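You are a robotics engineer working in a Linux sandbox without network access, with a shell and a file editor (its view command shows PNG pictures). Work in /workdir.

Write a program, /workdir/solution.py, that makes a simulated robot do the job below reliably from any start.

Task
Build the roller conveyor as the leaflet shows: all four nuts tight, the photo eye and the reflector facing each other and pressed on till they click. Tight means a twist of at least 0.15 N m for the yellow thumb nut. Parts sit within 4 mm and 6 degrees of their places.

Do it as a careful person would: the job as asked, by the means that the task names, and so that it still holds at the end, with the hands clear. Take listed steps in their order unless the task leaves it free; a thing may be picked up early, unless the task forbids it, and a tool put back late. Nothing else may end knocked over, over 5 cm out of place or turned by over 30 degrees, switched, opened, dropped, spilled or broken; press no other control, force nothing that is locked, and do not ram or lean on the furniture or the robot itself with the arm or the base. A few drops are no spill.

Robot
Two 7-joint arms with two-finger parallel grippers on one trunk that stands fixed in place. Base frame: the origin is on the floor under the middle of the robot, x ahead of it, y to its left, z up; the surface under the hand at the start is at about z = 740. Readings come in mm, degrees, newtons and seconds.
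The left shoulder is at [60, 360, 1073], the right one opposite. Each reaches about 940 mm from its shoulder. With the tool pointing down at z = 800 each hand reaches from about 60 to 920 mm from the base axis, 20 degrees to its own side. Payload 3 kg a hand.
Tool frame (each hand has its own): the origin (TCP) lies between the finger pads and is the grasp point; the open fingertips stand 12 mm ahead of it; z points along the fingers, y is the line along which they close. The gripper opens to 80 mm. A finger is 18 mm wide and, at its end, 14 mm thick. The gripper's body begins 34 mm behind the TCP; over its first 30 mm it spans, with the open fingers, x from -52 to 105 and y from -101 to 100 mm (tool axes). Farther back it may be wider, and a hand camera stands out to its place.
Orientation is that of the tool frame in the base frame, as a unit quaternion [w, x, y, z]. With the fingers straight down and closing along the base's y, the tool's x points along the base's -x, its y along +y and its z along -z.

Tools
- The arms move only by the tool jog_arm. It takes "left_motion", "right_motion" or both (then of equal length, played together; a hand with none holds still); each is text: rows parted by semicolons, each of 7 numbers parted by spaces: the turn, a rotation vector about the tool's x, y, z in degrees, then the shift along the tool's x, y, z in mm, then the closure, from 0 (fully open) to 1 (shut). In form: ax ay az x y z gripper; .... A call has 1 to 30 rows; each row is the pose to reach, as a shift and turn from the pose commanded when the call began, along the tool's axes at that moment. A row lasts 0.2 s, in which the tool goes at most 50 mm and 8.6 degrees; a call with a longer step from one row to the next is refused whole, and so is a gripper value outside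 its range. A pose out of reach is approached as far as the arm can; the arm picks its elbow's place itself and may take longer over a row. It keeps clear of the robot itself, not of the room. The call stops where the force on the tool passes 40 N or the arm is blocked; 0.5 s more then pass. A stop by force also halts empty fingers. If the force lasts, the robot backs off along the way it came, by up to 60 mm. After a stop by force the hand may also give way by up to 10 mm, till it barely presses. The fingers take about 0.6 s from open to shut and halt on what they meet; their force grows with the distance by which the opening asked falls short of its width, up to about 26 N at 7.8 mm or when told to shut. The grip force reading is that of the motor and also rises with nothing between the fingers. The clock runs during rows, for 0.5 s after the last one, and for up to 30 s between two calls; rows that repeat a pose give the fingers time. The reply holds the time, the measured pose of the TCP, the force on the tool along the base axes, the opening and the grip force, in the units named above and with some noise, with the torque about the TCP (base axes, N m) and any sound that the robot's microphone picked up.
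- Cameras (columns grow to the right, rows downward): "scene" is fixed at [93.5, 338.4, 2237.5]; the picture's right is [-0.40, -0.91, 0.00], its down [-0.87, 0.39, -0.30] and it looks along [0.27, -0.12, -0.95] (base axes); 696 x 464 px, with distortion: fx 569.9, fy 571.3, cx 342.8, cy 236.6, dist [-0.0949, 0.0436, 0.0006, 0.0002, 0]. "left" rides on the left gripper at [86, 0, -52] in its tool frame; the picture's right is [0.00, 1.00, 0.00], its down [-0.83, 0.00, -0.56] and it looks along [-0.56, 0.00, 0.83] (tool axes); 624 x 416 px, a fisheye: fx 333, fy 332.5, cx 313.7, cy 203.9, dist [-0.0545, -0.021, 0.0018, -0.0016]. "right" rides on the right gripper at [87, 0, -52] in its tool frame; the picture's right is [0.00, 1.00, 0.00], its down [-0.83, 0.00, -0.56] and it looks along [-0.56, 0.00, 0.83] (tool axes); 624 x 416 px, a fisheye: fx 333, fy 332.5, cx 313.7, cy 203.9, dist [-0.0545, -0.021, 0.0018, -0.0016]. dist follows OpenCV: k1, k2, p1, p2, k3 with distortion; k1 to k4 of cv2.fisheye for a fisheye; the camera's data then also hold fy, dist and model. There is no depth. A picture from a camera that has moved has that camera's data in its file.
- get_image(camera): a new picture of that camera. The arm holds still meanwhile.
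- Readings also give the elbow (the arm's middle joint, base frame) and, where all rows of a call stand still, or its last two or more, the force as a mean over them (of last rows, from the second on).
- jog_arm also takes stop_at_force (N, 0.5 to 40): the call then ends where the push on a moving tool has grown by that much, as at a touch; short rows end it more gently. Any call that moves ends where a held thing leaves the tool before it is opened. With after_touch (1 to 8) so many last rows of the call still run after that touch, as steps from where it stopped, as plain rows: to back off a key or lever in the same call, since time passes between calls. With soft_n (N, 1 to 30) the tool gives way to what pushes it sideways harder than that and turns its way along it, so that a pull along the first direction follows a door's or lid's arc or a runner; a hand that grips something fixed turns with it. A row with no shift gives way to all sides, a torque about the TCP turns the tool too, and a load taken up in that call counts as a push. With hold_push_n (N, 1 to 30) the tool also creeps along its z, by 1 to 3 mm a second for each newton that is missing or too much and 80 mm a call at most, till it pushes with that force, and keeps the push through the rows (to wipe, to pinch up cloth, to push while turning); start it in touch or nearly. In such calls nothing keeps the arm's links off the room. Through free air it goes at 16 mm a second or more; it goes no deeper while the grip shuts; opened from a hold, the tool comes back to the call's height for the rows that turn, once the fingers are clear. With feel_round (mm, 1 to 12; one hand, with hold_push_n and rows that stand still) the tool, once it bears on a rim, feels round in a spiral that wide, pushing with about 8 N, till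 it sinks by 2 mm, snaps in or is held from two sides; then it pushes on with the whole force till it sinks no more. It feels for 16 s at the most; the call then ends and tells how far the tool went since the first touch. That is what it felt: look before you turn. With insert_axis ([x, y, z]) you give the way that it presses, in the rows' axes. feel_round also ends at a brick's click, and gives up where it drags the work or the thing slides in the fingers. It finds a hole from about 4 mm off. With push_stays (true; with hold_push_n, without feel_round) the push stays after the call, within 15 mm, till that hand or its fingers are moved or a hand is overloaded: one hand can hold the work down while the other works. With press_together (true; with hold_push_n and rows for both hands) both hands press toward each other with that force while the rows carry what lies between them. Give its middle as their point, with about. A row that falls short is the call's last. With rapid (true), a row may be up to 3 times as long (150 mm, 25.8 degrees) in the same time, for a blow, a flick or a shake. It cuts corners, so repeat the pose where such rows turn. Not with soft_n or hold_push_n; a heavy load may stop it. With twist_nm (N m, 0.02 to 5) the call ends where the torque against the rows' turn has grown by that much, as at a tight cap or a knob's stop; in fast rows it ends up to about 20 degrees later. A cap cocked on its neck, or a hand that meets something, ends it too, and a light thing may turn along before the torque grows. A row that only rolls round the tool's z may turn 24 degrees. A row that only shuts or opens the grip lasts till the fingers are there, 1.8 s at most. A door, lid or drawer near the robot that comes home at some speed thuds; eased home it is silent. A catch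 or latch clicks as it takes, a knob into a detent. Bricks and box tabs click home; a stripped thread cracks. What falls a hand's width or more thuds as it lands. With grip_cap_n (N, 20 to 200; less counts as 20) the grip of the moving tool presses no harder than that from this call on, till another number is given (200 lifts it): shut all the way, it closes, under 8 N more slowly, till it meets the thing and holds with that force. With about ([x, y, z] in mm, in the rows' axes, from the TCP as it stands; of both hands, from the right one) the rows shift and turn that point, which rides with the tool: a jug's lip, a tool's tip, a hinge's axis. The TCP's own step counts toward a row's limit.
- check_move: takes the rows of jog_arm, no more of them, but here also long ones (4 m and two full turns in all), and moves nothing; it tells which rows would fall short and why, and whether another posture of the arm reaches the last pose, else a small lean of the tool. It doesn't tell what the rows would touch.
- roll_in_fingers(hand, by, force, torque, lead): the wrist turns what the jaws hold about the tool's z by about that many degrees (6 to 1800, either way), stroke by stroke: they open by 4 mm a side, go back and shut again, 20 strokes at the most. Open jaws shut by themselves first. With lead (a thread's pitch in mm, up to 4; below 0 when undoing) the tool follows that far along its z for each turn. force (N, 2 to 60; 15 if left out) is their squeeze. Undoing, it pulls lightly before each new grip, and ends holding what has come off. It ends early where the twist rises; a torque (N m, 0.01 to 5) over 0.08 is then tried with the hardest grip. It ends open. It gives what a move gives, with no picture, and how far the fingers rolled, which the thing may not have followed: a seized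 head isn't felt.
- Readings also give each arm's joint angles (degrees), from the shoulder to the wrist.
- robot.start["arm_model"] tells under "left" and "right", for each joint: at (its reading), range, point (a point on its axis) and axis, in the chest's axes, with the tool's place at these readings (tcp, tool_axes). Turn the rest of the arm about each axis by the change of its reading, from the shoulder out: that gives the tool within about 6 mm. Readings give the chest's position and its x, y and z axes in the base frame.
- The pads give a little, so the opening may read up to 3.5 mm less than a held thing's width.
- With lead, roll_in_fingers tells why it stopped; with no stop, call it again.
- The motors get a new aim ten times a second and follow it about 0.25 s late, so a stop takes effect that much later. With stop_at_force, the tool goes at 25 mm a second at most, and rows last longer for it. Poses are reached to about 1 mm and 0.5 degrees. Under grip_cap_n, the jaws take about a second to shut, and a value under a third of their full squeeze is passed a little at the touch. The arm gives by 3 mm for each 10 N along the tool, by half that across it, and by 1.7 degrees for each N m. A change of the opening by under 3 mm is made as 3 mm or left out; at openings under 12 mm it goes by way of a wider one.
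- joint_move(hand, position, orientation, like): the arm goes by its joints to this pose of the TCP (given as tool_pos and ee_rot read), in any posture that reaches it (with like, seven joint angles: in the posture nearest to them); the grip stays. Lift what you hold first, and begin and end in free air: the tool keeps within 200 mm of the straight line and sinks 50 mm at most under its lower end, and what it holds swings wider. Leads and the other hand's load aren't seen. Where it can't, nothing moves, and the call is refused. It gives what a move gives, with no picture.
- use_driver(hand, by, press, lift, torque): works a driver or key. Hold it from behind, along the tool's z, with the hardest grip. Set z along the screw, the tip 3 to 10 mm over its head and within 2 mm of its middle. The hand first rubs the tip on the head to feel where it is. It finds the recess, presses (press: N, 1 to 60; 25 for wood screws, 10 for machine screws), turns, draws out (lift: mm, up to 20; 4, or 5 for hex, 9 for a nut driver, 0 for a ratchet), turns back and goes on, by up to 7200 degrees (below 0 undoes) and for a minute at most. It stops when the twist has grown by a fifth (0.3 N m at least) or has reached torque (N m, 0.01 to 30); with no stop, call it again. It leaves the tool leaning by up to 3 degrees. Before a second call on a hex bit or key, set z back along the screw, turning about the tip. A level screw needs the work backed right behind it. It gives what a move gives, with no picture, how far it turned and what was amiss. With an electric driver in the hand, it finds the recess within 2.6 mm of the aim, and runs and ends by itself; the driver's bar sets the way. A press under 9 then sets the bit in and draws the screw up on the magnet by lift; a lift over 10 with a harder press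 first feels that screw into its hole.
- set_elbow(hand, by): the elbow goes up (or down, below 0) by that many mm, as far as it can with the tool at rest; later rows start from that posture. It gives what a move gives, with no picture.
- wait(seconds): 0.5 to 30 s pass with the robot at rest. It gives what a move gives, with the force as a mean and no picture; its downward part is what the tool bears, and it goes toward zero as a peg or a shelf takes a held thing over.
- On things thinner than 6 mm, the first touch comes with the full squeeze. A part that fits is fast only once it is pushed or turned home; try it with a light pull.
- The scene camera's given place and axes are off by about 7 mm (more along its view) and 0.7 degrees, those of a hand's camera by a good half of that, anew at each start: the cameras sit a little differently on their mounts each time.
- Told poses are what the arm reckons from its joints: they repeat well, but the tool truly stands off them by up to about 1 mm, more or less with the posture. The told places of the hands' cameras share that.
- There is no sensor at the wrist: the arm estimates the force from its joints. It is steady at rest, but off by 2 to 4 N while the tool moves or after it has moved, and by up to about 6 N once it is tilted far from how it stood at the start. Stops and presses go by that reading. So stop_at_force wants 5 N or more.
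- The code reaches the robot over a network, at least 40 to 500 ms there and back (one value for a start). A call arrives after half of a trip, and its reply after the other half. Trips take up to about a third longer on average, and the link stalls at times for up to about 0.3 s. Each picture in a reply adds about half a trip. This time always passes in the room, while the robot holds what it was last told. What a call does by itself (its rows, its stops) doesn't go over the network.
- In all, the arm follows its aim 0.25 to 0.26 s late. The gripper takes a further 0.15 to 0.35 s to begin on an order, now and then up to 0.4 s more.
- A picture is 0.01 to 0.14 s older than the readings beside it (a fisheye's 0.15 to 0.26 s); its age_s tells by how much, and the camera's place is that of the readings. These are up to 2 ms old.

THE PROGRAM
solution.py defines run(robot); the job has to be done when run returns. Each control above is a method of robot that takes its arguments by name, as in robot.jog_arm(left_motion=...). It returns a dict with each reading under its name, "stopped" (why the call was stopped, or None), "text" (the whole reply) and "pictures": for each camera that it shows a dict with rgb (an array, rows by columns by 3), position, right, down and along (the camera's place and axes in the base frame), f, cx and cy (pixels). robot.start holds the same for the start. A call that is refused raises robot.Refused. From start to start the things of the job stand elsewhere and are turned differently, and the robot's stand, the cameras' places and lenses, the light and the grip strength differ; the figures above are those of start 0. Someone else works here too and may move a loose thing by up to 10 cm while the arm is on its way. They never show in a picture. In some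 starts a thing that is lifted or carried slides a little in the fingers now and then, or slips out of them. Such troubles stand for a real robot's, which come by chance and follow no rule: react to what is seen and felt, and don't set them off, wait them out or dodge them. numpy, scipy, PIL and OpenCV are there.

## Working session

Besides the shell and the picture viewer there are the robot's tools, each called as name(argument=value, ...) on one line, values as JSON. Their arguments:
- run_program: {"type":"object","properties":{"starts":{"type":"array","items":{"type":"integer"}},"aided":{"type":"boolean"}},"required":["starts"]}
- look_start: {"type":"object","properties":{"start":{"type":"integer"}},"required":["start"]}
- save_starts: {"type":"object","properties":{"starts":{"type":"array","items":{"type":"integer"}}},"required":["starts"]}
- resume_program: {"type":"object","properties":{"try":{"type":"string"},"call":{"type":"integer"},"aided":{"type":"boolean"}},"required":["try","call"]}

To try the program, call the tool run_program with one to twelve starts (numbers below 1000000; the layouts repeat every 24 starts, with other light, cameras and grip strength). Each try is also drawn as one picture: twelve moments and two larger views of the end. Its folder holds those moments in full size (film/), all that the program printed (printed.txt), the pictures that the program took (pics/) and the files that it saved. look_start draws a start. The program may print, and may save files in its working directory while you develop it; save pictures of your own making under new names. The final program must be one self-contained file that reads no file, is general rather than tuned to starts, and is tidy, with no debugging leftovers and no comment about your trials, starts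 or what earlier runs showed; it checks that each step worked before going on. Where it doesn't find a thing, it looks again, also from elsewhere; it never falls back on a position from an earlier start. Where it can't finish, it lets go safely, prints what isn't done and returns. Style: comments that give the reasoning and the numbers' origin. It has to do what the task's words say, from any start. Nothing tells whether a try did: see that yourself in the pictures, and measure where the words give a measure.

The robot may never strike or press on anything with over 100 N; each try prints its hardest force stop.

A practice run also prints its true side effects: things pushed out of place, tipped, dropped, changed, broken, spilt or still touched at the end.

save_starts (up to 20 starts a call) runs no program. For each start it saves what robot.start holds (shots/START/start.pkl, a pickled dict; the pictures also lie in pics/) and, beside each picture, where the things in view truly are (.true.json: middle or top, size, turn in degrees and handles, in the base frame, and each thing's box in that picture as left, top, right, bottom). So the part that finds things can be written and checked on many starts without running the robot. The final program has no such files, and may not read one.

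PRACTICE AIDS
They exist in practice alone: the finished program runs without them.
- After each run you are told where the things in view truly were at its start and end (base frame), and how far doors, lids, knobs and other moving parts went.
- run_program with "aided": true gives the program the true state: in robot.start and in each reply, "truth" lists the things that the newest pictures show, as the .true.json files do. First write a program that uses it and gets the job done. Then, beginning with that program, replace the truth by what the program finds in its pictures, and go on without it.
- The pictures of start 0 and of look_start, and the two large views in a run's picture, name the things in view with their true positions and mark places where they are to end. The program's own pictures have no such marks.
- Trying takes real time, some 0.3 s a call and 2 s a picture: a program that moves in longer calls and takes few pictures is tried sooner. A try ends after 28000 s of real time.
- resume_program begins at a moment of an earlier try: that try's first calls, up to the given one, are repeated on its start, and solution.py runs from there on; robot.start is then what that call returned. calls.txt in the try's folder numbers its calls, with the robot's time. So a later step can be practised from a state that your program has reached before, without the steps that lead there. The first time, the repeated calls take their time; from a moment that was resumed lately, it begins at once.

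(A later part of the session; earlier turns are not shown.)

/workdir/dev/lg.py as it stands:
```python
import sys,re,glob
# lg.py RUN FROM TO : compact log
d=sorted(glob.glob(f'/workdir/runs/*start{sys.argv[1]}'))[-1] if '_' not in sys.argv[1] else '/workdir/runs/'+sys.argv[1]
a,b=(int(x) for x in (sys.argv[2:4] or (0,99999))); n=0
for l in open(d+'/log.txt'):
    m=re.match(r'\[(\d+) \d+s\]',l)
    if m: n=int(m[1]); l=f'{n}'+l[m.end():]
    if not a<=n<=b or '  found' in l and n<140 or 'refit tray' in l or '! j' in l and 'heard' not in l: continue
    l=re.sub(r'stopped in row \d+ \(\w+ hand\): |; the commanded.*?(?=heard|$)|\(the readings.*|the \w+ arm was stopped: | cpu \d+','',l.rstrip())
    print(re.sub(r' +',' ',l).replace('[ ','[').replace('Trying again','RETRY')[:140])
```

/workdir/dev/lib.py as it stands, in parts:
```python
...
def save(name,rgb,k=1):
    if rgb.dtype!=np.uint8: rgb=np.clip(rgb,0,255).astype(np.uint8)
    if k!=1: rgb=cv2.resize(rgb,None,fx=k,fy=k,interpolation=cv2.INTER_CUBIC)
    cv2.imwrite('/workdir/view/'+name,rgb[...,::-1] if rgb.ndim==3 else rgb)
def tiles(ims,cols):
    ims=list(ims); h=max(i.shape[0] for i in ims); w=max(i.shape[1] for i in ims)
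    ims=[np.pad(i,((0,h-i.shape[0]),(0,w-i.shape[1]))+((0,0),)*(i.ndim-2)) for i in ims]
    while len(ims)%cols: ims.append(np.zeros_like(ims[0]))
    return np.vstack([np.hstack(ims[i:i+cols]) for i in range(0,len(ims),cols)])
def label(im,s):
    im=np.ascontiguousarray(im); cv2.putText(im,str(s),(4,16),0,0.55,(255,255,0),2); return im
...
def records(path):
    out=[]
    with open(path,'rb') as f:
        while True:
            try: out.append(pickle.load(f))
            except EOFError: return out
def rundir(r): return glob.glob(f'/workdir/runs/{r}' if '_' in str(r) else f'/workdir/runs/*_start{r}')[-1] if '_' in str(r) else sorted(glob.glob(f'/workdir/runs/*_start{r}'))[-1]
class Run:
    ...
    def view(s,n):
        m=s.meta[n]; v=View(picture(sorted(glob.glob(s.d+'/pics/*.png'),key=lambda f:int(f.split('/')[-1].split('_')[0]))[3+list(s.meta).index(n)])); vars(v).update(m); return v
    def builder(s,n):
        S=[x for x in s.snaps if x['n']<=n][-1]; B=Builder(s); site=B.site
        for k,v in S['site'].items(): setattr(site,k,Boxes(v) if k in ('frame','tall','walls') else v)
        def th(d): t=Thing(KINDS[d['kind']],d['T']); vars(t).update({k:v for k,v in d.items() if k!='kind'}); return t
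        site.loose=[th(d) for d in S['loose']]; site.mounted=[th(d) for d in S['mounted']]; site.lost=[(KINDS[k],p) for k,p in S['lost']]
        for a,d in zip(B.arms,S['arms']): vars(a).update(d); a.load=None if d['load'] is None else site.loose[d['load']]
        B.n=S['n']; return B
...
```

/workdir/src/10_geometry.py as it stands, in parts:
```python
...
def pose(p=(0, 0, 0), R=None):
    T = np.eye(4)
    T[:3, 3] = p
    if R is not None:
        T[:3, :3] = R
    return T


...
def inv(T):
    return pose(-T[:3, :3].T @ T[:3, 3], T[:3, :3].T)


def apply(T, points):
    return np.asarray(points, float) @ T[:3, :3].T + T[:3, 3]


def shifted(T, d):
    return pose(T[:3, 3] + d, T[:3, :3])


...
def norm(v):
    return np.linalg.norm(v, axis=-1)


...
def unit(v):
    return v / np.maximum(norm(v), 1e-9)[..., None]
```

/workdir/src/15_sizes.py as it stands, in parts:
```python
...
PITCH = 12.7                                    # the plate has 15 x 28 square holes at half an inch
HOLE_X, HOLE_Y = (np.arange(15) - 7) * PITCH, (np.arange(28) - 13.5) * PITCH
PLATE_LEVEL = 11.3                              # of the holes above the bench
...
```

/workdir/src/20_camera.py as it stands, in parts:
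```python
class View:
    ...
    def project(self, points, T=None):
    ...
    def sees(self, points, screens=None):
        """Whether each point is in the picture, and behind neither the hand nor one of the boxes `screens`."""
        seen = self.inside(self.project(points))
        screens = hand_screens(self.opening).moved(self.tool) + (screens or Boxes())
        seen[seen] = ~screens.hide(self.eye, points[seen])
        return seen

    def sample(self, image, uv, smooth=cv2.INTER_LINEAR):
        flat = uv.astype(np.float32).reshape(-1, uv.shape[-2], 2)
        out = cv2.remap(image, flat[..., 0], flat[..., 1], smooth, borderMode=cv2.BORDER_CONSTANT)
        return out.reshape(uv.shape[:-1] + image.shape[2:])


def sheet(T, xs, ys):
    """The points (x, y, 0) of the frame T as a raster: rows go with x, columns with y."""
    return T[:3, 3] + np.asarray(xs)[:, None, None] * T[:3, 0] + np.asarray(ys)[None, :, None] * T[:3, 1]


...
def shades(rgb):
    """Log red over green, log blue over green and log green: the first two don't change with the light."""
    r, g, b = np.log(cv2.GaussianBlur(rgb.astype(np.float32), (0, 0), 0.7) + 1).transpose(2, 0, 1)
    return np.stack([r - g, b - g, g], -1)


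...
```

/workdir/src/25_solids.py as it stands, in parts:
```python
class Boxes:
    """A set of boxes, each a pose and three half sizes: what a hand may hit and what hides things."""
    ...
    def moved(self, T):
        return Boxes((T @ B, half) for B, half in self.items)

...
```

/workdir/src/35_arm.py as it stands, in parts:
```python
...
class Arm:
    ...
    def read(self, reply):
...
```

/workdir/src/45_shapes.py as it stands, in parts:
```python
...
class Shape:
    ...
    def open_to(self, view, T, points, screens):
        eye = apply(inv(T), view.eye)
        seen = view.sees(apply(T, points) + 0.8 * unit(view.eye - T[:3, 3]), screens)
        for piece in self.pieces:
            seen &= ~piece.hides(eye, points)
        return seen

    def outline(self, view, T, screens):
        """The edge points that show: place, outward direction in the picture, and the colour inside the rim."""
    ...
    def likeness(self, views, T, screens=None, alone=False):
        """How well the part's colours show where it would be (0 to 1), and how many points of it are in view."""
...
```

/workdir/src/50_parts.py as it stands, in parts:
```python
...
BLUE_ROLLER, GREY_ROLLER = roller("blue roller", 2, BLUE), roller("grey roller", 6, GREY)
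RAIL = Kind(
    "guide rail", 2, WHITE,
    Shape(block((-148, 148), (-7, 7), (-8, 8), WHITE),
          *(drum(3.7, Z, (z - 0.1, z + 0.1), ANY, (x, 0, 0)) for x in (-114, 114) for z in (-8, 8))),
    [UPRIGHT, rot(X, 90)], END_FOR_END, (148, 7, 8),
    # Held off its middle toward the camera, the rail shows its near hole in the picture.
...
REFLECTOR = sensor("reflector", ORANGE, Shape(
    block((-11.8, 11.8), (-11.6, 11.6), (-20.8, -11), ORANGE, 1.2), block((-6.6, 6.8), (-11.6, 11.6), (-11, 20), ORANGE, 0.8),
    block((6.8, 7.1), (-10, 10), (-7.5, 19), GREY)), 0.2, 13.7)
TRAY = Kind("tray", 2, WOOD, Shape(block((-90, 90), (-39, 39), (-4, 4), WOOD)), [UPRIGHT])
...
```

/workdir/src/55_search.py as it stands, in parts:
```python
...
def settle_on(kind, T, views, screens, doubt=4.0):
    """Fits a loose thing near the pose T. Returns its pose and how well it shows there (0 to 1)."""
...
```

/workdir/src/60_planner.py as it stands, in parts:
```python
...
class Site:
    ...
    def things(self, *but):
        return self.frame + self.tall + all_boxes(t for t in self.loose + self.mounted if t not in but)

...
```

```bash
cd /workdir; python dev/lg.py 38 3020 3060 2>/dev/null; echo; python dev/lg.py 38 3195 3240; echo; python dev/lg.py 38 5285 5330; echo; python dev/lg.py 48 990 1060; echo;  python dev/lg.py 48 2290 2340
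```

```text
3020 thread False [1.8 0.5 22.6] F [-0.3 -0.3 -0.4]
3024 load [0.1 0. -0.1] [0. 0. -0.]
3035 thread False [1.7 0.1 21.9] F [-0.1 0.7 -1.6]
RETRY: the thumb nut does not go into its seat
3037 put down at (435,130,748)
3042 load [-0.1 0. -0. ] [0. 0.1 0. ]
3049 refit thumb nut (435,130,748) [1.8 -2.1 0.1] 0.0
3054 PICK right thumb nut (436,128,748) -> (666,-43,834) lean 0 cost 8.7
3060 refit thumb nut (436,128,748) [0.4 -2. -0.1] 0.0

3205 PICK right thumb nut (748,-202,748) -> (666,-43,834) lean 0 cost 9.0
3217 ! jog_arm the held thing left the toolheard: thud
RETRY: the held thing left the tool
3224 found thumb nut (751,-194,748) -0 up [0. 0. 1.] 0.99
3224 missing {'thumb nut': 1}
3224 PICK right thumb nut (751,-194,748) -> (666,-43,834) lean 0 cost 0.0
3239 load [0.1 -0. 0.3] [0. 0.1 -0. ]

5292 PICK left thumb nut (526,309,748) -> (563,185,834) lean 0 cost 7.0
5306 ! joint_move stopped (left hand): the held thing left the toolheard: thud
RETRY: stopped (left hand): the held thing left the tool
5313 found thumb nut (547,255,748) -0 up [0. 0. 1.] 0.98
5313 missing {}
5313 PICK left thumb nut (547,255,748) -> (435,175,748) lean 45 cost 4.6
5325 put down at (435,175,748)

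995 thread False [0.5 1.3 19.4] F [0.6 0.6 -1. ]
999 load [0. 0. -0.] [-0. 0.1 -0. ]
1010 thread False [1. 0.8 20.1] F [0.1 0.4 -1.7]
1014 load [0. -0. -0.] [-0. 0.1 -0. ]
1025 thread False [0.6 1.1 19.8] F [0.7 0.9 -1.1]
1029 load [0. -0. 0.] [-0. 0. -0.]
1033 thread False [-1.2 -1. 19. ] F [1.2 0.7 -0.9]
RETRY: the thumb nut does not go into its seat
1035 put down at (385,130,748)
RETRY: the held thing left the tool
1046 found thumb nut (384,130,748) -0 up [0. 0. 1.] 0.96
1046 found thumb nut (288,287,752) 2 up [-1. 0. 0.] 0.62
1046 missing {}
1046 PICK right thumb nut (384,130,748) -> (617,186,834) lean 0 cost 0.0

2298 load [0. 0.3 0. ] [0. 0. -0.]
2309 thread False [-0.7 -0.8 16.9] F [1.2 0.2 -0.5]
2313 load [-0. 0. -0.] [0. -0. -0.]
RETRY: the force on the tool passed its limit at 40 N 
2314 put down at (790,-276,748)
2317 ! joint_move stopped (right hand): the held thing left the toolheard: thud
RETRY: stopped (right hand): the held thing left the tool
2324 found thumb nut (709,-173,748) -0 up [0. 0. 1.] 0.98
2324 missing {}
2324 PICK right thumb nut (709,-173,748) -> (617,186,834) lean 0 cost 0.0
```

```bash
cd /workdir; cat > dev/q.py <<'EOF'
exec(open('/workdir/dev/lib.py').read())
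for s in range(37,49):
    R=records(rundir(s)+'/replies.pkl'); out=[]
    for i,(n,a,o) in enumerate(R):
        if n=='roll_in_fingers' and o['stopped'] and i+4<len(R):
            side=a['hand']; m=lambda j:R[j][2][side+'_moment'][2]
            out.append((R[i+2][2][side+'_grasp_force'],m(i+1),m(i+2)-m(i+1),m(i+3)-m(i+1),m(i+4)-m(i+1),m(i+5)-m(i+1)))
    g=[o[k+'_grasp_force'] for n,a,o in R if isinstance(o,dict) for k in ('left','right') if 19<o[k+'_width']<25 and o[k+'_grasp_force']>10]
    out=np.array(out).reshape(-1,6)
    print(s,'grip %.0f'%np.median(g),len(out),out.mean(0) if len(out) else '',out.std(0) if len(out) else '')
R=records(rundir(43)+'/replies.pkl')
print(R[491][2]['text'][:1500])
print([t for t in R[535][2].get('truth',[]) if 'nut' in t['name']][:2])
EOF
python dev/q.py; ls runs/025_start43; cat runs/025_start43/printed.txt | head -20
```

```text
calls.txt
film
film.png
log.txt
pics
printed.txt
replies.pkl
snaps.pkl
solution.py
views.pkl
mounted 16 setbacks 0 ['a nut does not get tight', 'no thumb nut can be reached'] | [945 1928s] end cpu 86Traceback (most recent call last):
  File "/workdir/dev/q.py", line 8, in <module>
    g=[o[k+'_grasp_force'] for n,a,o in R if isinstance(o,dict) for k in ('left','right') if 19<o[k+'_width']<25 and o[k+'_grasp_force']>10]
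                                                                                                ~^^^^^^^^^^^^
KeyError: 'left_width'
```

```bash
cd /workdir; sed -i "s/if 19<o\[k+'_width'\]<25/if 19<o.get(k+'_width',0)<25/" dev/q.py; python dev/q.py
```

```text
37 grip 25 11 [25.15 -0.19  0.01  0.31  0.11  0.14] [0.26 0.1  0.06 0.14 0.13 0.11]
38 grip 41 5 [41.14  0.12 -0.04  0.36  0.23  0.18] [0.32 0.07 0.09 0.1  0.1  0.1 ]
39 grip 24 6 [24.05 -0.15 -0.05  0.3   0.16  0.13] [0.16 0.05 0.06 0.08 0.09 0.09]
40 grip 26 12 [25.91  0.1  -0.02  0.24  0.06  0.05] [0.33 0.05 0.04 0.09 0.11 0.1 ]
41 grip 25 16 [24.83 -0.04  0.    0.26  0.13  0.06] [0.41 0.05 0.06 0.11 0.09 0.08]
42 grip 26 11 [25.93  0.09 -0.01  0.26  0.13  0.08] [0.2  0.07 0.04 0.12 0.16 0.2 ]
43 grip 41 11 [41.07 -0.06 -0.04  0.38  0.22  0.13] [0.3  0.13 0.11 0.13 0.14 0.15]
44 grip 30 5 [30.02 -0.06 -0.01  0.19  0.08  0.05] [0.32 0.07 0.03 0.11 0.11 0.06]
45 grip 40 0  
46 grip 24 0  
47 grip 44 6 [43.72  0.05 -0.03  0.26  0.16  0.09] [0.35 0.12 0.07 0.08 0.11 0.06]
48 grip 28 11 [27.97  0.06 -0.02  0.32  0.16  0.07] [0.37 0.11 0.08 0.2  0.22 0.24]
t: 839.0
left_tool_pos: [717.5, 86.0, 840.5]
left_ee_rot: [0.004, 0.496, 0.868, -0.002]
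left_ft_force: [2.5, -0.8, 0.1]
left_mean force: [2.55, -0.97, 0.23]
left_moment: [0.1, 0.24, 0.17]
left_width: 37.8
left_grasp_force: 0.0
left_joint angles: [14.2, 45.2, 10.3, 86.9, -9.3, 48.3, -31.8]
left_elbow: [329.1, 277.1, 1238.0]
right_tool_pos: [378.9, -370.3, 1101.9]
right_ee_rot: [-0.086, -0.002, 0.996, -0.001]
right_ft_force: [-0.4, -1.3, -2.1]
right_mean force: [-0.43, -1.29, -2.09]
right_moment: [0.27, -0.01, -0.08]
right_width: 24.6
right_grasp_force: 0.1
right_joint angles: [-1.4, -36.4, -0.2, 146.6, -0.5, 79.6, -1.6]
right_elbow: [-61.0, -356.9, 1375.8]
chest position: [-0.1, -0.0, 1073.0]
chest axes: [[1.0, 0.0, 0.0], [0.0, 1.0, 0.0], [0.0, 0.0, 1.0]]
fingers rolled: 240.0
strokes: 5
stopped: the twist at the wrist rose to the torque asked for
[{'name': 'yellow thumb nut', 'centre': [779.0, -40.0, 748.0], 'size': [26.0, 24.0, 16.0], 'yaw': 88.0, 'tilt': 0, 'foot_top_z': [740.0, 756.0]}, {'name': 'yellow thumb nut', 'centre': [509.0, 314.0, 748.0], 'size': [26.0, 24.0, 16.0], 'yaw': -91.0, 'tilt': 0, 'foot_top_z': [740.0, 756.0]}]
```

```bash
cd /workdir; python dev/lg.py 40 375 520 2>/dev/null | head -40; echo; python dev/lg.py 47 2>/dev/null | grep -v "seat \|load \|insert True" | head -90
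```

```text
377 load [0.3 0.6 0.2] [0. -0.1 0. ]
384 PICK left guide rail (425,-46,748) -> (666,-28,818) lean 0 cost 0.3
RETRY: the held thing left the tool
404 found guide rail (427,-31,748) 88 up [0. 0. 1.] 0.99
404 missing {}
404 PICK left guide rail (427,-31,748) -> (666,-28,818) lean 0 cost 0.3
419 frame not registered
419 load [-0.2 0.5 3.6] [0. 2.8 0.3]
427 insert True [0.5 -0.5 -1.1] F [-0.1 1.1 3. ]
432 seat guide rail [0.1 0.3 -0.9] [0.2 -0. 0. ] 0.98
432 PUSH right guide rail (509,-27,748) [1.2 -173. 0. ] lean 20 cost 7.1
442 gone guide rail (508,-27,748)
RETRY: the guide rail does not lie as it did
450 found guide rail (510,-27,748) 90 up [0. 0. 1.] 0.98
450 missing {}
450 PUSH right guide rail (510,-27,748) [0.8 -103. 0. ] lean 10 cost 8.1
464 PUSH left guide rail (509,-125,748) [0.5 -68. 0. ] lean 22 cost 5.1
482 PICK right guide rail (510,-189,748) -> (562,-28,818) lean 0 cost 1.6
500 load [0.4 0.2 0.5] [0. -0.6 0.2]
507 insert True [-0.2 -0.2 -0.9] F [-0.3 -0.6 2.9]
512 seat guide rail [-0.6 1.3 0.4] [1.3 -0.1 0. ] 0.81
512 PICK right thumb nut (448,152,748) -> (667,86,834) lean 0 cost 0.0

21 calib left [1.7 2. 0.1 0.1 -0.3 -0.2] [0. 0. 0.2] [564.9 53.7 751.3]
47 calib right [-1.7 4. -1.7 -0.3 0.3 0.7] [-0. -0.1 -1. ] [564.9 53.7 751.3]
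56 bench [71. 4. -11.3] [347. 598. 0.]
110 missing {'tray': 1}
110 PICK right blue roller (669,-415,751) -> (565,14,802) lean 0 cost 0.1
RETRY: the held thing left the tool
130 missing {'tray': 1}
130 PICK left blue roller (703,518,751) -> (565,14,802) lean 0 cost 0.1
159 PICK right blue roller (702,-454,751) -> (565,-62,802) lean 15 cost 3.3
191 PICK right grey roller (474,-168,751) -> (565,52,802) lean 0 cost 0.5
219 PICK left grey roller (641,363,759) -> (565,-24,802) lean 8 cost 0.9
249 PICK right grey roller (514,-431,751) -> (565,90,802) lean 0 cost 1.1
278 PICK right grey roller (624,-239,759) -> (565,128,802) lean 0 cost 1.2
306 PICK left grey roller (594,342,759) -> (565,166,802) lean 0 cost 1.2
312 refit grey roller (594,342,759) [-1.8 -3.1 0.2] 0.7
312 refit grey roller (569,306,759) [-1.9 -3.6 0.1] 0.4
336 PICK left grey roller (567,302,759) -> (565,204,802) lean 15 cost 0.7
RETRY: the left fingers met something on their way down
351 refit guide rail (436,42,748) [0.6 1.5 0. ] 0.2
351 PICK left grey roller (568,301,759) -> (565,204,802) lean 15 cost 1.7
RETRY: the left fingers met something on their way down
366 PICK left grey roller (569,301,759) -> (565,204,802) lean 15 cost 3.3
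RETRY: the left fingers met something on their way down
381 PICK left grey roller (569,301,759) -> (565,204,802) lean 15 cost 3.7
RETRY: the left fingers met something on their way down
396 refit grey roller (569,302,759) [1.3 -1.1 0.1] 0.1
396 PICK left grey roller (570,301,759) -> (565,204,802) lean 15 cost 4.9
RETRY: the left fingers met something on their way down
411 PICK left grey roller (570,301,759) -> (565,204,802) lean 15 cost 5.7
RETRY: the left fingers met something on their way down
426 PICK left grey roller (571,301,759) -> (565,204,802) lean 15 cost 6.9
RETRY: the left fingers met something on their way down
441 PICK left grey roller (571,301,759) -> (565,204,802) lean 15 cost 7.7
RETRY: the left fingers met something on their way down
456 PICK left grey roller (572,301,759) -> (565,204,802) lean 15 cost 9.4
RETRY: the left fingers met something on their way down
471 PICK left grey roller (572,301,759) -> (565,204,802) lean 15 cost 9.8
RETRY: the left fingers met something on their way down
486 PICK left grey roller (573,301,759) -> (565,204,802) lean 15 cost 11.4
RETRY: the left fingers met something on their way down
501 PICK left grey roller (573,301,759) -> (565,204,802) lean 15 cost 12.8
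RETRY: the left fingers met something on their way down
516 PICK left grey roller (574,302,759) -> (565,204,802) lean 15 cost 13.3
541 PICK right guide rail (386,171,748) -> (617,71,818) lean 0 cost 0.3
547 refit guide rail (437,43,748) [-0.8 -1.8 0. ] 0.2
566 PUSH right guide rail (436,42,748) [-17.2 -147. 0. ] lean 10 cost 5.4
571 refit thumb nut (431,286,748) [-1.5 -0.7 -0. ] 0.0
574 gone guide rail (435,43,748)
RETRY: the guide rail does not lie as it did
582 found guide rail (436,42,748) 83 up [0. 0. 1.] 0.99
582 missing {'tray': 1}
582 PUSH right guide rail (436,42,748) [-17.2 -147. 0. ] lean 10 cost 5.6
589 gone guide rail (436,43,748)
RETRY: the guide rail does not lie as it did
597 found guide rail (436,42,748) 83 up [0. 0. 1.] 0.99
597 missing {'tray': 1}
597 PUSH right guide rail (436,42,748) [-17.3 -147. 0. ] lean 10 cost 5.7
604 gone guide rail (435,43,748)
RETRY: the guide rail does not lie as it did
612 found guide rail (436,43,748) 83 up [0. 0. 1.] 0.99
612 missing {'tray': 1}
612 PUSH right guide rail (436,43,748) [-17.3 -147. 0. ] lean 10 cost 5.6
619 gone guide rail (436,43,748)
RETRY: the guide rail does not lie as it did
627 found guide rail (436,42,748) 83 up [0. 0. 1.] 0.99
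627 missing {'tray': 1}
627 PUSH right guide rail (436,42,748) [-17.3 -147. 0. ] lean 10 cost 5.6
634 gone guide rail (435,43,748)
RETRY: the guide rail does not lie as it did
642 found guide rail (436,42,748) 83 up [0. 0. 1.] 0.99
642 missing {'tray': 1}
642 PUSH right guide rail (436,42,748) [-17.3 -147. 0. ] lean 10 cost 5.7
649 gone guide rail (435,43,748)
RETRY: the guide rail does not lie as it did
657 found guide rail (436,43,748) 83 up [0. 0. 1.] 0.98
657 missing {'tray': 1}
657 PUSH right guide rail (436,43,748) [-17.2 -147. 0. ] lean 10 cost 5.6
664 gone guide rail (436,43,748)
RETRY: the guide rail does not lie as it did
672 found guide rail (436,42,748) 83 up [0. 0. 1.] 0.99
672 missing {'tray': 1}
672 PUSH right guide rail (436,42,748) [-17.3 -147. 0. ] lean 10 cost 5.6
679 gone guide rail (436,43,748)
RETRY: the guide rail does not lie as it did
687 found guide rail (436,42,748) 83 up [0. 0. 1.] 0.99
687 missing {'tray': 1}
687 PUSH right guide rail (436,42,748) [-17.3 -147. 0. ] lean 10 cost 5.6
694 gone guide rail (436,43,748)
RETRY: the guide rail does not lie as it did
702 found guide rail (436,43,748) 83 up [0. 0. 1.] 0.99
```

```bash
cd /workdir; for s in $(seq 37 48); do echo "== $s"; grep -n "gone\|UNSEEN" runs/025_start$s/log.txt | sed 's/^[0-9]*://; s/ [0-9]*s\]//' | awk '{k=$2" "$3" "$4; c[k]++; if(c[k]<=3) printf "%s; ", $0}' | tr -s ' '; echo; done
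```

```text
== 37
[426 LOAD UNSEEN [0. 0. 0.] [0. 0. 0.]; 
== 38
[956 gone thumb nut (433,-35,748); [4941 gone thumb nut (336,-182,752); [4951 gone thumb nut (260,-289,748); 
== 39

== 40
[442 gone guide rail (508,-27,748); [881 gone thumb nut (340,-111,748); [892 gone thumb nut (331,-206,752); [924 gone thumb nut (212,-329,748); 
== 41

== 42
[750 gone thumb nut (435,-79,748); [818 gone thumb nut (427,-239,748); [1034 gone thumb nut (349,-342,748); 
== 43

== 44
[148 gone reflector (422,-370,752); [368 LOAD UNSEEN [0. 0. 0.] [0. 0. 0.]; [399 LOAD UNSEEN [0. 0. 0.] [0. 0. 0.]; [553 gone thumb nut (434,288,748); [641 gone thumb nut (289,-1,752); 
== 45
[120 gone grey roller (634,153,751); [171 gone grey roller (439,-189,751); [547 gone grey roller (765,194,751); 
== 46
[444 LOAD UNSEEN [0. 0. 0.] [0. 0. 0.]; [5818 gone reflector (392,-353,752); [5939 gone thumb nut (770,157,748); [6022 gone thumb nut (511,85,752); [6778 gone thumb nut (335,-311,752); 
== 47
[574 gone guide rail (435,43,748); [589 gone guide rail (436,43,748); [604 gone guide rail (435,43,748); [934 gone thumb nut (377,-35,748); [2165 gone thumb nut (713,259,748); 
== 48
[1748 gone thumb nut (287,289,752); [1755 gone thumb nut (276,65,748); 
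```

```bash
cd /workdir; cat > dev/q.py <<'EOF'
exec(open('/workdir/dev/lib.py').read())
ims=[]
for s,n,kind,p in ((40,442,RAIL,(508,-27)),(47,574,RAIL,(435,43)),(44,148,REFLECTOR,(422,-370)),(45,120,GREY_ROLLER,(634,153)),(45,171,GREY_ROLLER,(439,-189)),(45,547,GREY_ROLLER,(765,194))):
    R=Run(s); B=R.builder(n-1); v=R.view(n); t=min((t for t in B.site.loose if t.kind is kind),key=lambda t:norm(t.T[:2,3]-p))
    im=v.rgb.copy(); P,_,c=kind.shape.outline(v,t.T,None)
    for q in v.project(apply(t.T,P)): cv2.circle(im,(int(q[0]),int(q[1])),1,(0,255,0),-1)
    sc=B.site.things(t); T,score=settle_on(kind,t.T,[v],sc,2.0)
    F=kind.shape.faces[:,0]; F=F[kind.shape.open_to(v,t.T,F,sc)]; uv=v.project(apply(t.T,F))[None]
    sh=shades(v.rgb)-v.bench.astype(np.float32); ob=(np.abs(sh[...,:2])<0.07).all(-1)&(sh[...,2]>-1.2)
    print(s,n,kind.name,'score %.2f'%score,'like',kind.shape.likeness([v],t.T,sc),'shade',np.median(v.sample(sh,uv)[0],0),'bench px',ob.sum(),'%.2f'%np.median(sh[ob,2]),v.bench)
    ims.append(label(im,f'{s} {n}'))
save('a.png',tiles(ims,3))
EOF
python dev/q.py
```

```text
40 442 guide rail score 0.53 like (0.22953014624409845, 250) shade [ 0.18 -0.2   0.28] bench px 135026 0.13 [-0.19  0.2   4.39]
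47 574 guide rail score 0.49 like (0.20710659540800042, 245) shade [ 0.18 -0.19  0.35] bench px 139292 0.15 [-0.15  0.1   4.47]
44 148 reflector score 0.43 like (0.2073612460358576, 44) shade [ 0.62 -0.42 -0.28] bench px 140804 0.21 [-0.19  0.14  4.4 ]
45 120 grey roller score 0.50 like (0.3574870711961259, 89) shade [ 0.1  -0.12 -0.23] bench px 63621 0.44 [-0.09  0.09  4.52]
45 171 grey roller score 0.47 like (0.28148496844614934, 71) shade [ 0.07 -0.05 -0.02] bench px 69003 0.10 [-0.09  0.09  4.52]
45 547 grey roller score 0.90 like (0.8987095261590478, 15) shade [ 0.15 -0.19 -0.42] bench px 34583 -0.21 [-0.13  0.14  4.68]
```

View /workdir/view/a.png

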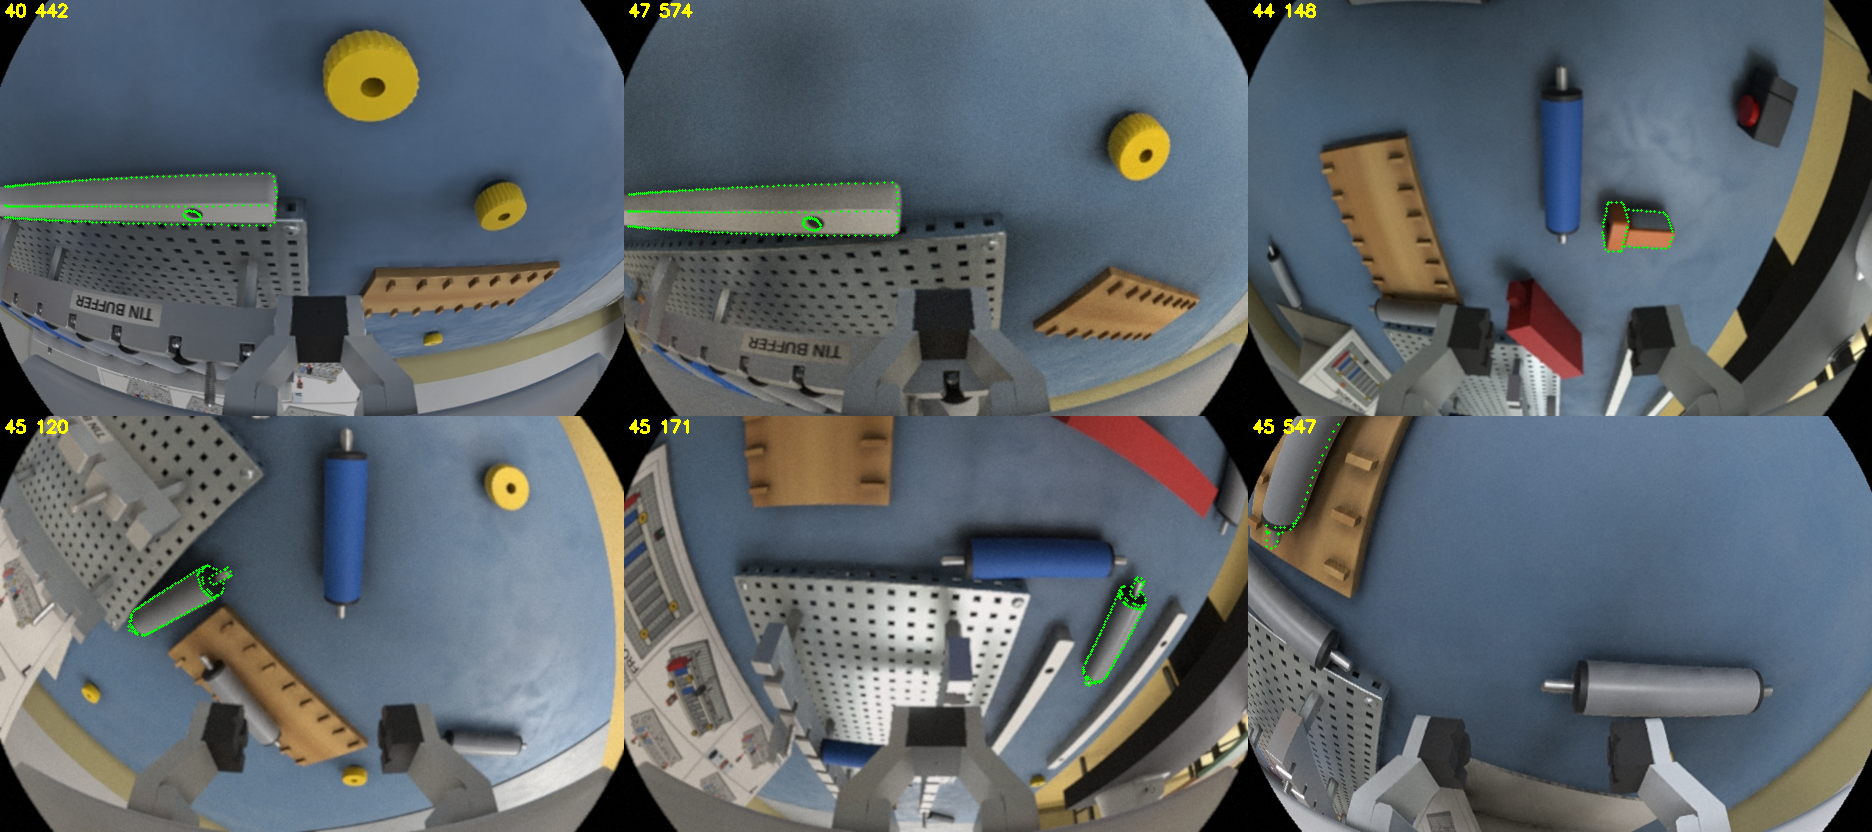

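```bash
cd /workdir; cat > dev/q.py <<'EOF'
exec(open('/workdir/dev/lib.py').read())
import collections
out={}
for d in sorted(glob.glob('/workdir/runs/025_*'))+sorted(glob.glob('/workdir/runs/020_*')):
    r=d.split('/')[-1]
    try:
        R=Run(r); n0=R.snaps[1]['n']; B=R.builder(n0)
    except Exception as e: print(r,e); continue
    site=B.site; rec=collections.defaultdict(list)
    for n in [n for n in R.meta if n<=n0+130]:
        v=R.view(n); sh=shades(v.rgb); side=R.meta[n]['side']
        if n<=n0:
            P=sheet(site.plate,HOLE_X[:-1]+PITCH/2,HOLE_Y[:-1]+PITCH/2).reshape(-1,3); ok=v.sees(P,Boxes(site.frame.items[1:]).moved(pose())) 
            if ok.sum()>50 and v.bench is None: rec[side,'plate'].append(v.sample(sh,v.project(P[ok])[None])[0])
            G=sheet(shifted(site.plate,-PLATE_LEVEL*Z),np.arange(-240,90,6.0),np.r_[-480:-200:6.0,200:480:6.0])
            if v.bench is None: rec[side,'bench'].append(v.sample(sh,v.project(G))[v.sees(G)])
            # own fingers
            F=apply(v.tool,[(11,s*(v.opening/2+y),z) for s in (-1,1) for y in (12,15,18) for z in (-18,-22,-26)])
            if v.opening>78: rec[side,'finger'].append(v.sample(sh,v.project(F)[None])[0])
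        if v.bench is None: continue
        S=R.builder(n).site if n>n0 else site
        for t in S.loose:
            if t.kind is TRAY or norm(v.eye-t.T[:3,3])>380 or R.meta[n]['load']: continue
            sp=t.kind.shape; p,nn=sp.faces.transpose(1,0,2); k=((unit(apply(inv(t.T),v.eye)-p)*nn).sum(1)>0.4)&(sp.face_colour==t.kind.colour)
            p=p[k]; p=p[sp.open_to(v,t.T,p,S.things(t))]
            if len(p)>12: rec[side,t.kind.name].append(np.median(v.sample(sh,v.project(apply(t.T,p))[None])[0],0)[None])
    out[r]={k:np.vstack(x) for k,x in rec.items()}
pickle.dump(out,open('/workdir/dev/shades.pkl','wb'))
for r,rec in out.items():
    for side in ('left','right'):
        m=lambda k:np.median(rec[side,k],0) if (side,k) in rec else np.full(3,np.nan)
        print(r[-2:],side[0],'plate',m('plate'),*[f'{k[:6]} {m(k)-m("plate")}' for k in ('bench','finger','grey roller','guide rail')])
EOF
time python dev/q.py
```

```text
020_start34 [Errno 2] No such file or directory: '/workdir/runs/020_start34/snaps.pkl'
020_start35 [Errno 2] No such file or directory: '/workdir/runs/020_start35/snaps.pkl'
37 l plate [-0.04 -0.02  4.74] bench [-0.14  0.17 -0.  ] finger [0.02 0.01 0.28] grey r [ 0.01  0.04 -0.01] guide  [ 0.04 -0.01  0.47]
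37 r plate [-0.04 -0.01  4.84] bench [-0.13  0.16 -0.25] finger [ 0.03 -0.03 -0.05] grey r [ 0.01  0.02 -0.26] guide  [ 0.04 -0.01  0.62]
38 l plate [-0.05  0.04  4.55] bench [-0.16  0.19 -0.09] finger [0.01 0.02 0.21] grey r [ 0.01  0.04 -0.02] guide  [ 0.04 -0.02  0.58]
38 r plate [-0.09  0.04  4.52] bench [-0.15  0.17 -0.27] finger [ 0.02 -0.    0.07] grey r [ 0.01  0.03 -0.06] guide  [ 0.04 -0.02  0.71]
39 l plate [-0.04 -0.02  4.78] bench [-0.16  0.18 -0.09] finger [0.02 0.   0.16] grey r [ 0.01  0.04 -0.02] guide  [ 0.04 -0.02  0.52]
39 r plate [-0.01 -0.02  4.75] bench [-0.14  0.17 -0.25] finger [ 0.02 -0.    0.02] grey r [ 0.01  0.02 -0.23] guide  [ 0.04 -0.01  0.61]
40 l plate [-0.03  0.    4.75] bench [-0.15  0.19 -0.15] finger [0.01 0.02 0.4 ] grey r [0.01 0.04 0.06] guide  [ 0.04 -0.01  0.48]
40 r plate [-0.05  0.02  4.76] bench [-0.14  0.18 -0.37] finger [ 0.02 -0.    0.04] grey r [ 0.01  0.03 -0.15] guide  [ 0.04 -0.01  0.6 ]
41 l plate [-0.02  0.01  4.35] bench [-0.15  0.19  0.02] finger [0.02 0.01 0.38] grey r [0.01 0.04 0.03] guide  [ 0.04 -0.02  0.7 ]
41 r plate [-0.06  0.04  4.57] bench [-0.13  0.17 -0.26] finger [ 0.02 -0.    0.05] grey r [ 0.    0.04 -0.17] guide  [ 0.04 -0.01  0.66]
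42 l plate [-0.05 -0.03  4.66] bench [-0.16  0.19 -0.1 ] finger [0.02 0.01 0.22] grey r [ 0.01  0.04 -0.04] guide  [ 0.04 -0.01  0.46]
42 r plate [-0.03 -0.06  4.79] bench [-0.16  0.18 -0.31] finger [ 0.02 -0.01  0.01] grey r [ 0.01  0.03 -0.19] guide  [ 0.04 -0.01  0.6 ]
43 l plate [-0.1  -0.    4.44] bench [-0.13  0.17  0.09] finger [0.03 0.   0.38] grey r [0.02 0.04 0.17] guide  [ 0.06 -0.02  0.74]
43 r plate [-0.02 -0.05  4.75] bench [-0.12  0.16 -0.34] finger [ 0.02 -0.01 -0.05] grey r [ 0.01  0.03 -0.19] guide  [ 0.04 -0.03  0.29]
44 l plate [-0.08 -0.01  4.73] bench [-0.14  0.19 -0.08] finger [0.02 0.02 0.39] grey r [ 0.01  0.04 -0.02] guide  [ 0.04 -0.01  0.53]
44 r plate [-0.06 -0.03  4.7 ] bench [-0.13  0.18 -0.3 ] finger [ 0.02 -0.01  0.04] grey r [ 0.02  0.02 -0.18] guide  [0.04 0.   0.69]
45 l plate [-0.02 -0.01  4.74] bench [-0.11  0.16 -0.05] finger [0.01 0.01 0.28] grey r [0.01 0.04 0.03] guide  [ 0.04 -0.01  0.47]
45 r plate [-0.   -0.04  4.83] bench [-0.09  0.14 -0.31] finger [ 0.02 -0.   -0.  ] grey r [ 0.01  0.02 -0.14] guide  [0.03 0.01 0.53]
46 l plate [ 0.02 -0.09  4.54] bench [-0.16  0.19 -0.05] finger [0.02 0.01 0.3 ] grey r [0.02 0.03 0.05] guide  [ 0.04 -0.01  0.62]
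46 r plate [ 0.01 -0.09  4.57] bench [-0.15  0.18 -0.3 ] finger [ 0.02 -0.01 -0.01] grey r [ 0.02  0.02 -0.21] guide  [ 0.04 -0.01  0.78]
47 l plate [-0.04 -0.04  4.86] bench [-0.14  0.17 -0.1 ] finger [0.02 0.01 0.13] grey r [ 0.01  0.03 -0.02] guide  [ 0.04 -0.    0.5 ]
47 r plate [-0.   -0.07  4.75] bench [-0.14  0.17 -0.28] finger [0.02 0.   0.06] grey r [ 0.02  0.03 -0.22] guide  [0.03 0.01 0.71]
48 l plate [-0.04  0.02  4.56] bench [-0.15  0.18 -0.08] finger [0.01 0.02 0.18] grey r [ 0.01  0.04 -0.07] guide  [ 0.04 -0.02  0.52]
48 r plate [-0.03  0.01  4.56] bench [-0.14  0.18 -0.31] finger [0.01 0.01 0.06] grey r [ 0.01  0.03 -0.18] guide  [-0.    0.04 -0.01]
25 l plate [-0.08 -0.03  4.57] bench [-0.14  0.17  0.03] finger [0.02 0.01 0.33] grey r [0.01 0.04 0.11] guide  [ 0.04 -0.01  0.6 ]
25 r plate [-0.06 -0.02  4.8 ] bench [-0.12  0.15 -0.21] finger [ 0.01 -0.01  0.03] grey r [ 0.01  0.03 -0.1 ] guide  [ 0.04 -0.01  0.61]
26 l plate [-0.06 -0.04  4.63] bench [-0.12  0.18 -0.14] finger [0.01 0.01 0.2 ] grey r [0.   0.05 0.01] guide  [ 0.04 -0.01  0.57]
26 r plate [-0.   -0.05  4.63] bench [-0.1   0.15 -0.29] finger [ 0.02 -0.01  0.07] grey r [ 0.01  0.04 -0.23] guide  [ 0.04 -0.    0.55]
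27 l plate [-0.03 -0.06  4.6 ] bench [-0.14  0.18 -0.17] finger [0.02 0.01 0.1 ] grey r [ 0.01  0.04 -0.15] guide  [ 0.04 -0.01  0.55]
27 r plate [-0.07 -0.01  4.63] bench [-0.14  0.17 -0.3 ] finger [0.02 0.01 0.21] grey r [ 0.01  0.04 -0.14] guide  [ 0.04 -0.01  0.65]
28 l plate [-0.07 -0.06  4.69] bench [-0.15  0.18 -0.06] finger [0.02 0.02 0.27] grey r [ 0.01  0.04 -0.02] guide  [ 0.04 -0.01  0.6 ]
28 r plate [-0.08 -0.03  4.83] bench [-0.14  0.17 -0.25] finger [ 0.01  0.02 -0.01] grey r [ 0.01  0.04 -0.06] guide  [0.04 0.   0.68]
29 l plate [-0.04 -0.04  4.63] bench [-0.14  0.18 -0.06] finger [0.01 0.02 0.08] grey r [ 0.    0.05 -0.1 ] guide  [ 0.04 -0.01  0.58]
29 r plate [-0.06 -0.03  4.58] bench [-0.14  0.17 -0.28] finger [0.01 0.01 0.04] grey r [ 0.01  0.04 -0.28] guide  [ 0.04 -0.01  0.67]
30 l plate [-0.03  0.04  4.48] bench [-0.13  0.17  0.18] finger [0.02 0.   0.48] grey r [0.01 0.03 0.27] guide  [ 0.04 -0.03  0.84]
30 r plate [-0.03 -0.    4.78] bench [-0.13  0.17 -0.18] finger [0.02 0.   0.1 ] grey r [ 0.01  0.04 -0.11] guide  [ 0.03 -0.01  0.59]
31 l plate [-0.04 -0.03  4.64] bench [-0.14  0.18 -0.13] finger [0.01 0.01 0.09] grey r [ 0.    0.04 -0.05] guide  [ 0.04 -0.01  0.58]
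31 r plate [ 0.03 -0.05  4.71] bench [-0.13  0.17 -0.32] finger [ 0.02  0.01 -0.07] grey r [ 0.01  0.03 -0.18] guide  [ 0.04 -0.01  0.49]
32 l plate [ 0.01 -0.1   4.46] bench [-0.15  0.18 -0.07] finger [0.01 0.02 0.21] grey r [ 0.01  0.04 -0.17] guide  [ 0.04 -0.    0.44]
32 r plate [ 0.01 -0.12  4.98] bench [-0.14  0.17 -0.26] finger [0.01 0.01 0.06] grey r [ 0.01  0.04 -0.28] guide  [-0.01  0.06  0.56]
33 l plate [-0.08  0.02  4.8 ] bench [-0.16  0.19 -0.09] finger [0.02 0.01 0.12] grey r [ 0.    0.04 -0.13] guide  [ 0.04 -0.01  0.55]
33 r plate [-0.04  0.01  4.72] bench [-0.15  0.17 -0.13] finger [ 0.02 -0.    0.22] grey r [0.01 0.04 0.06] guide  [ 0.04 -0.02  0.78]
36 l plate [-0.01 -0.07  4.69] bench [-0.18  0.2  -0.06] finger [0.01 0.02 0.3 ] grey r [ 0.01  0.04 -0.08] guide  [ 0.04 -0.01  0.58]
36 r plate [-0.06 -0.05  4.81] bench [-0.17  0.18 -0.19] finger [0.02 0.01 0.13] grey r [ 0.01  0.03 -0.06] guide  [0.05 0.02 0.73]
real	0m42.105s
user	0m29.333s
sys	0m1.844s
```

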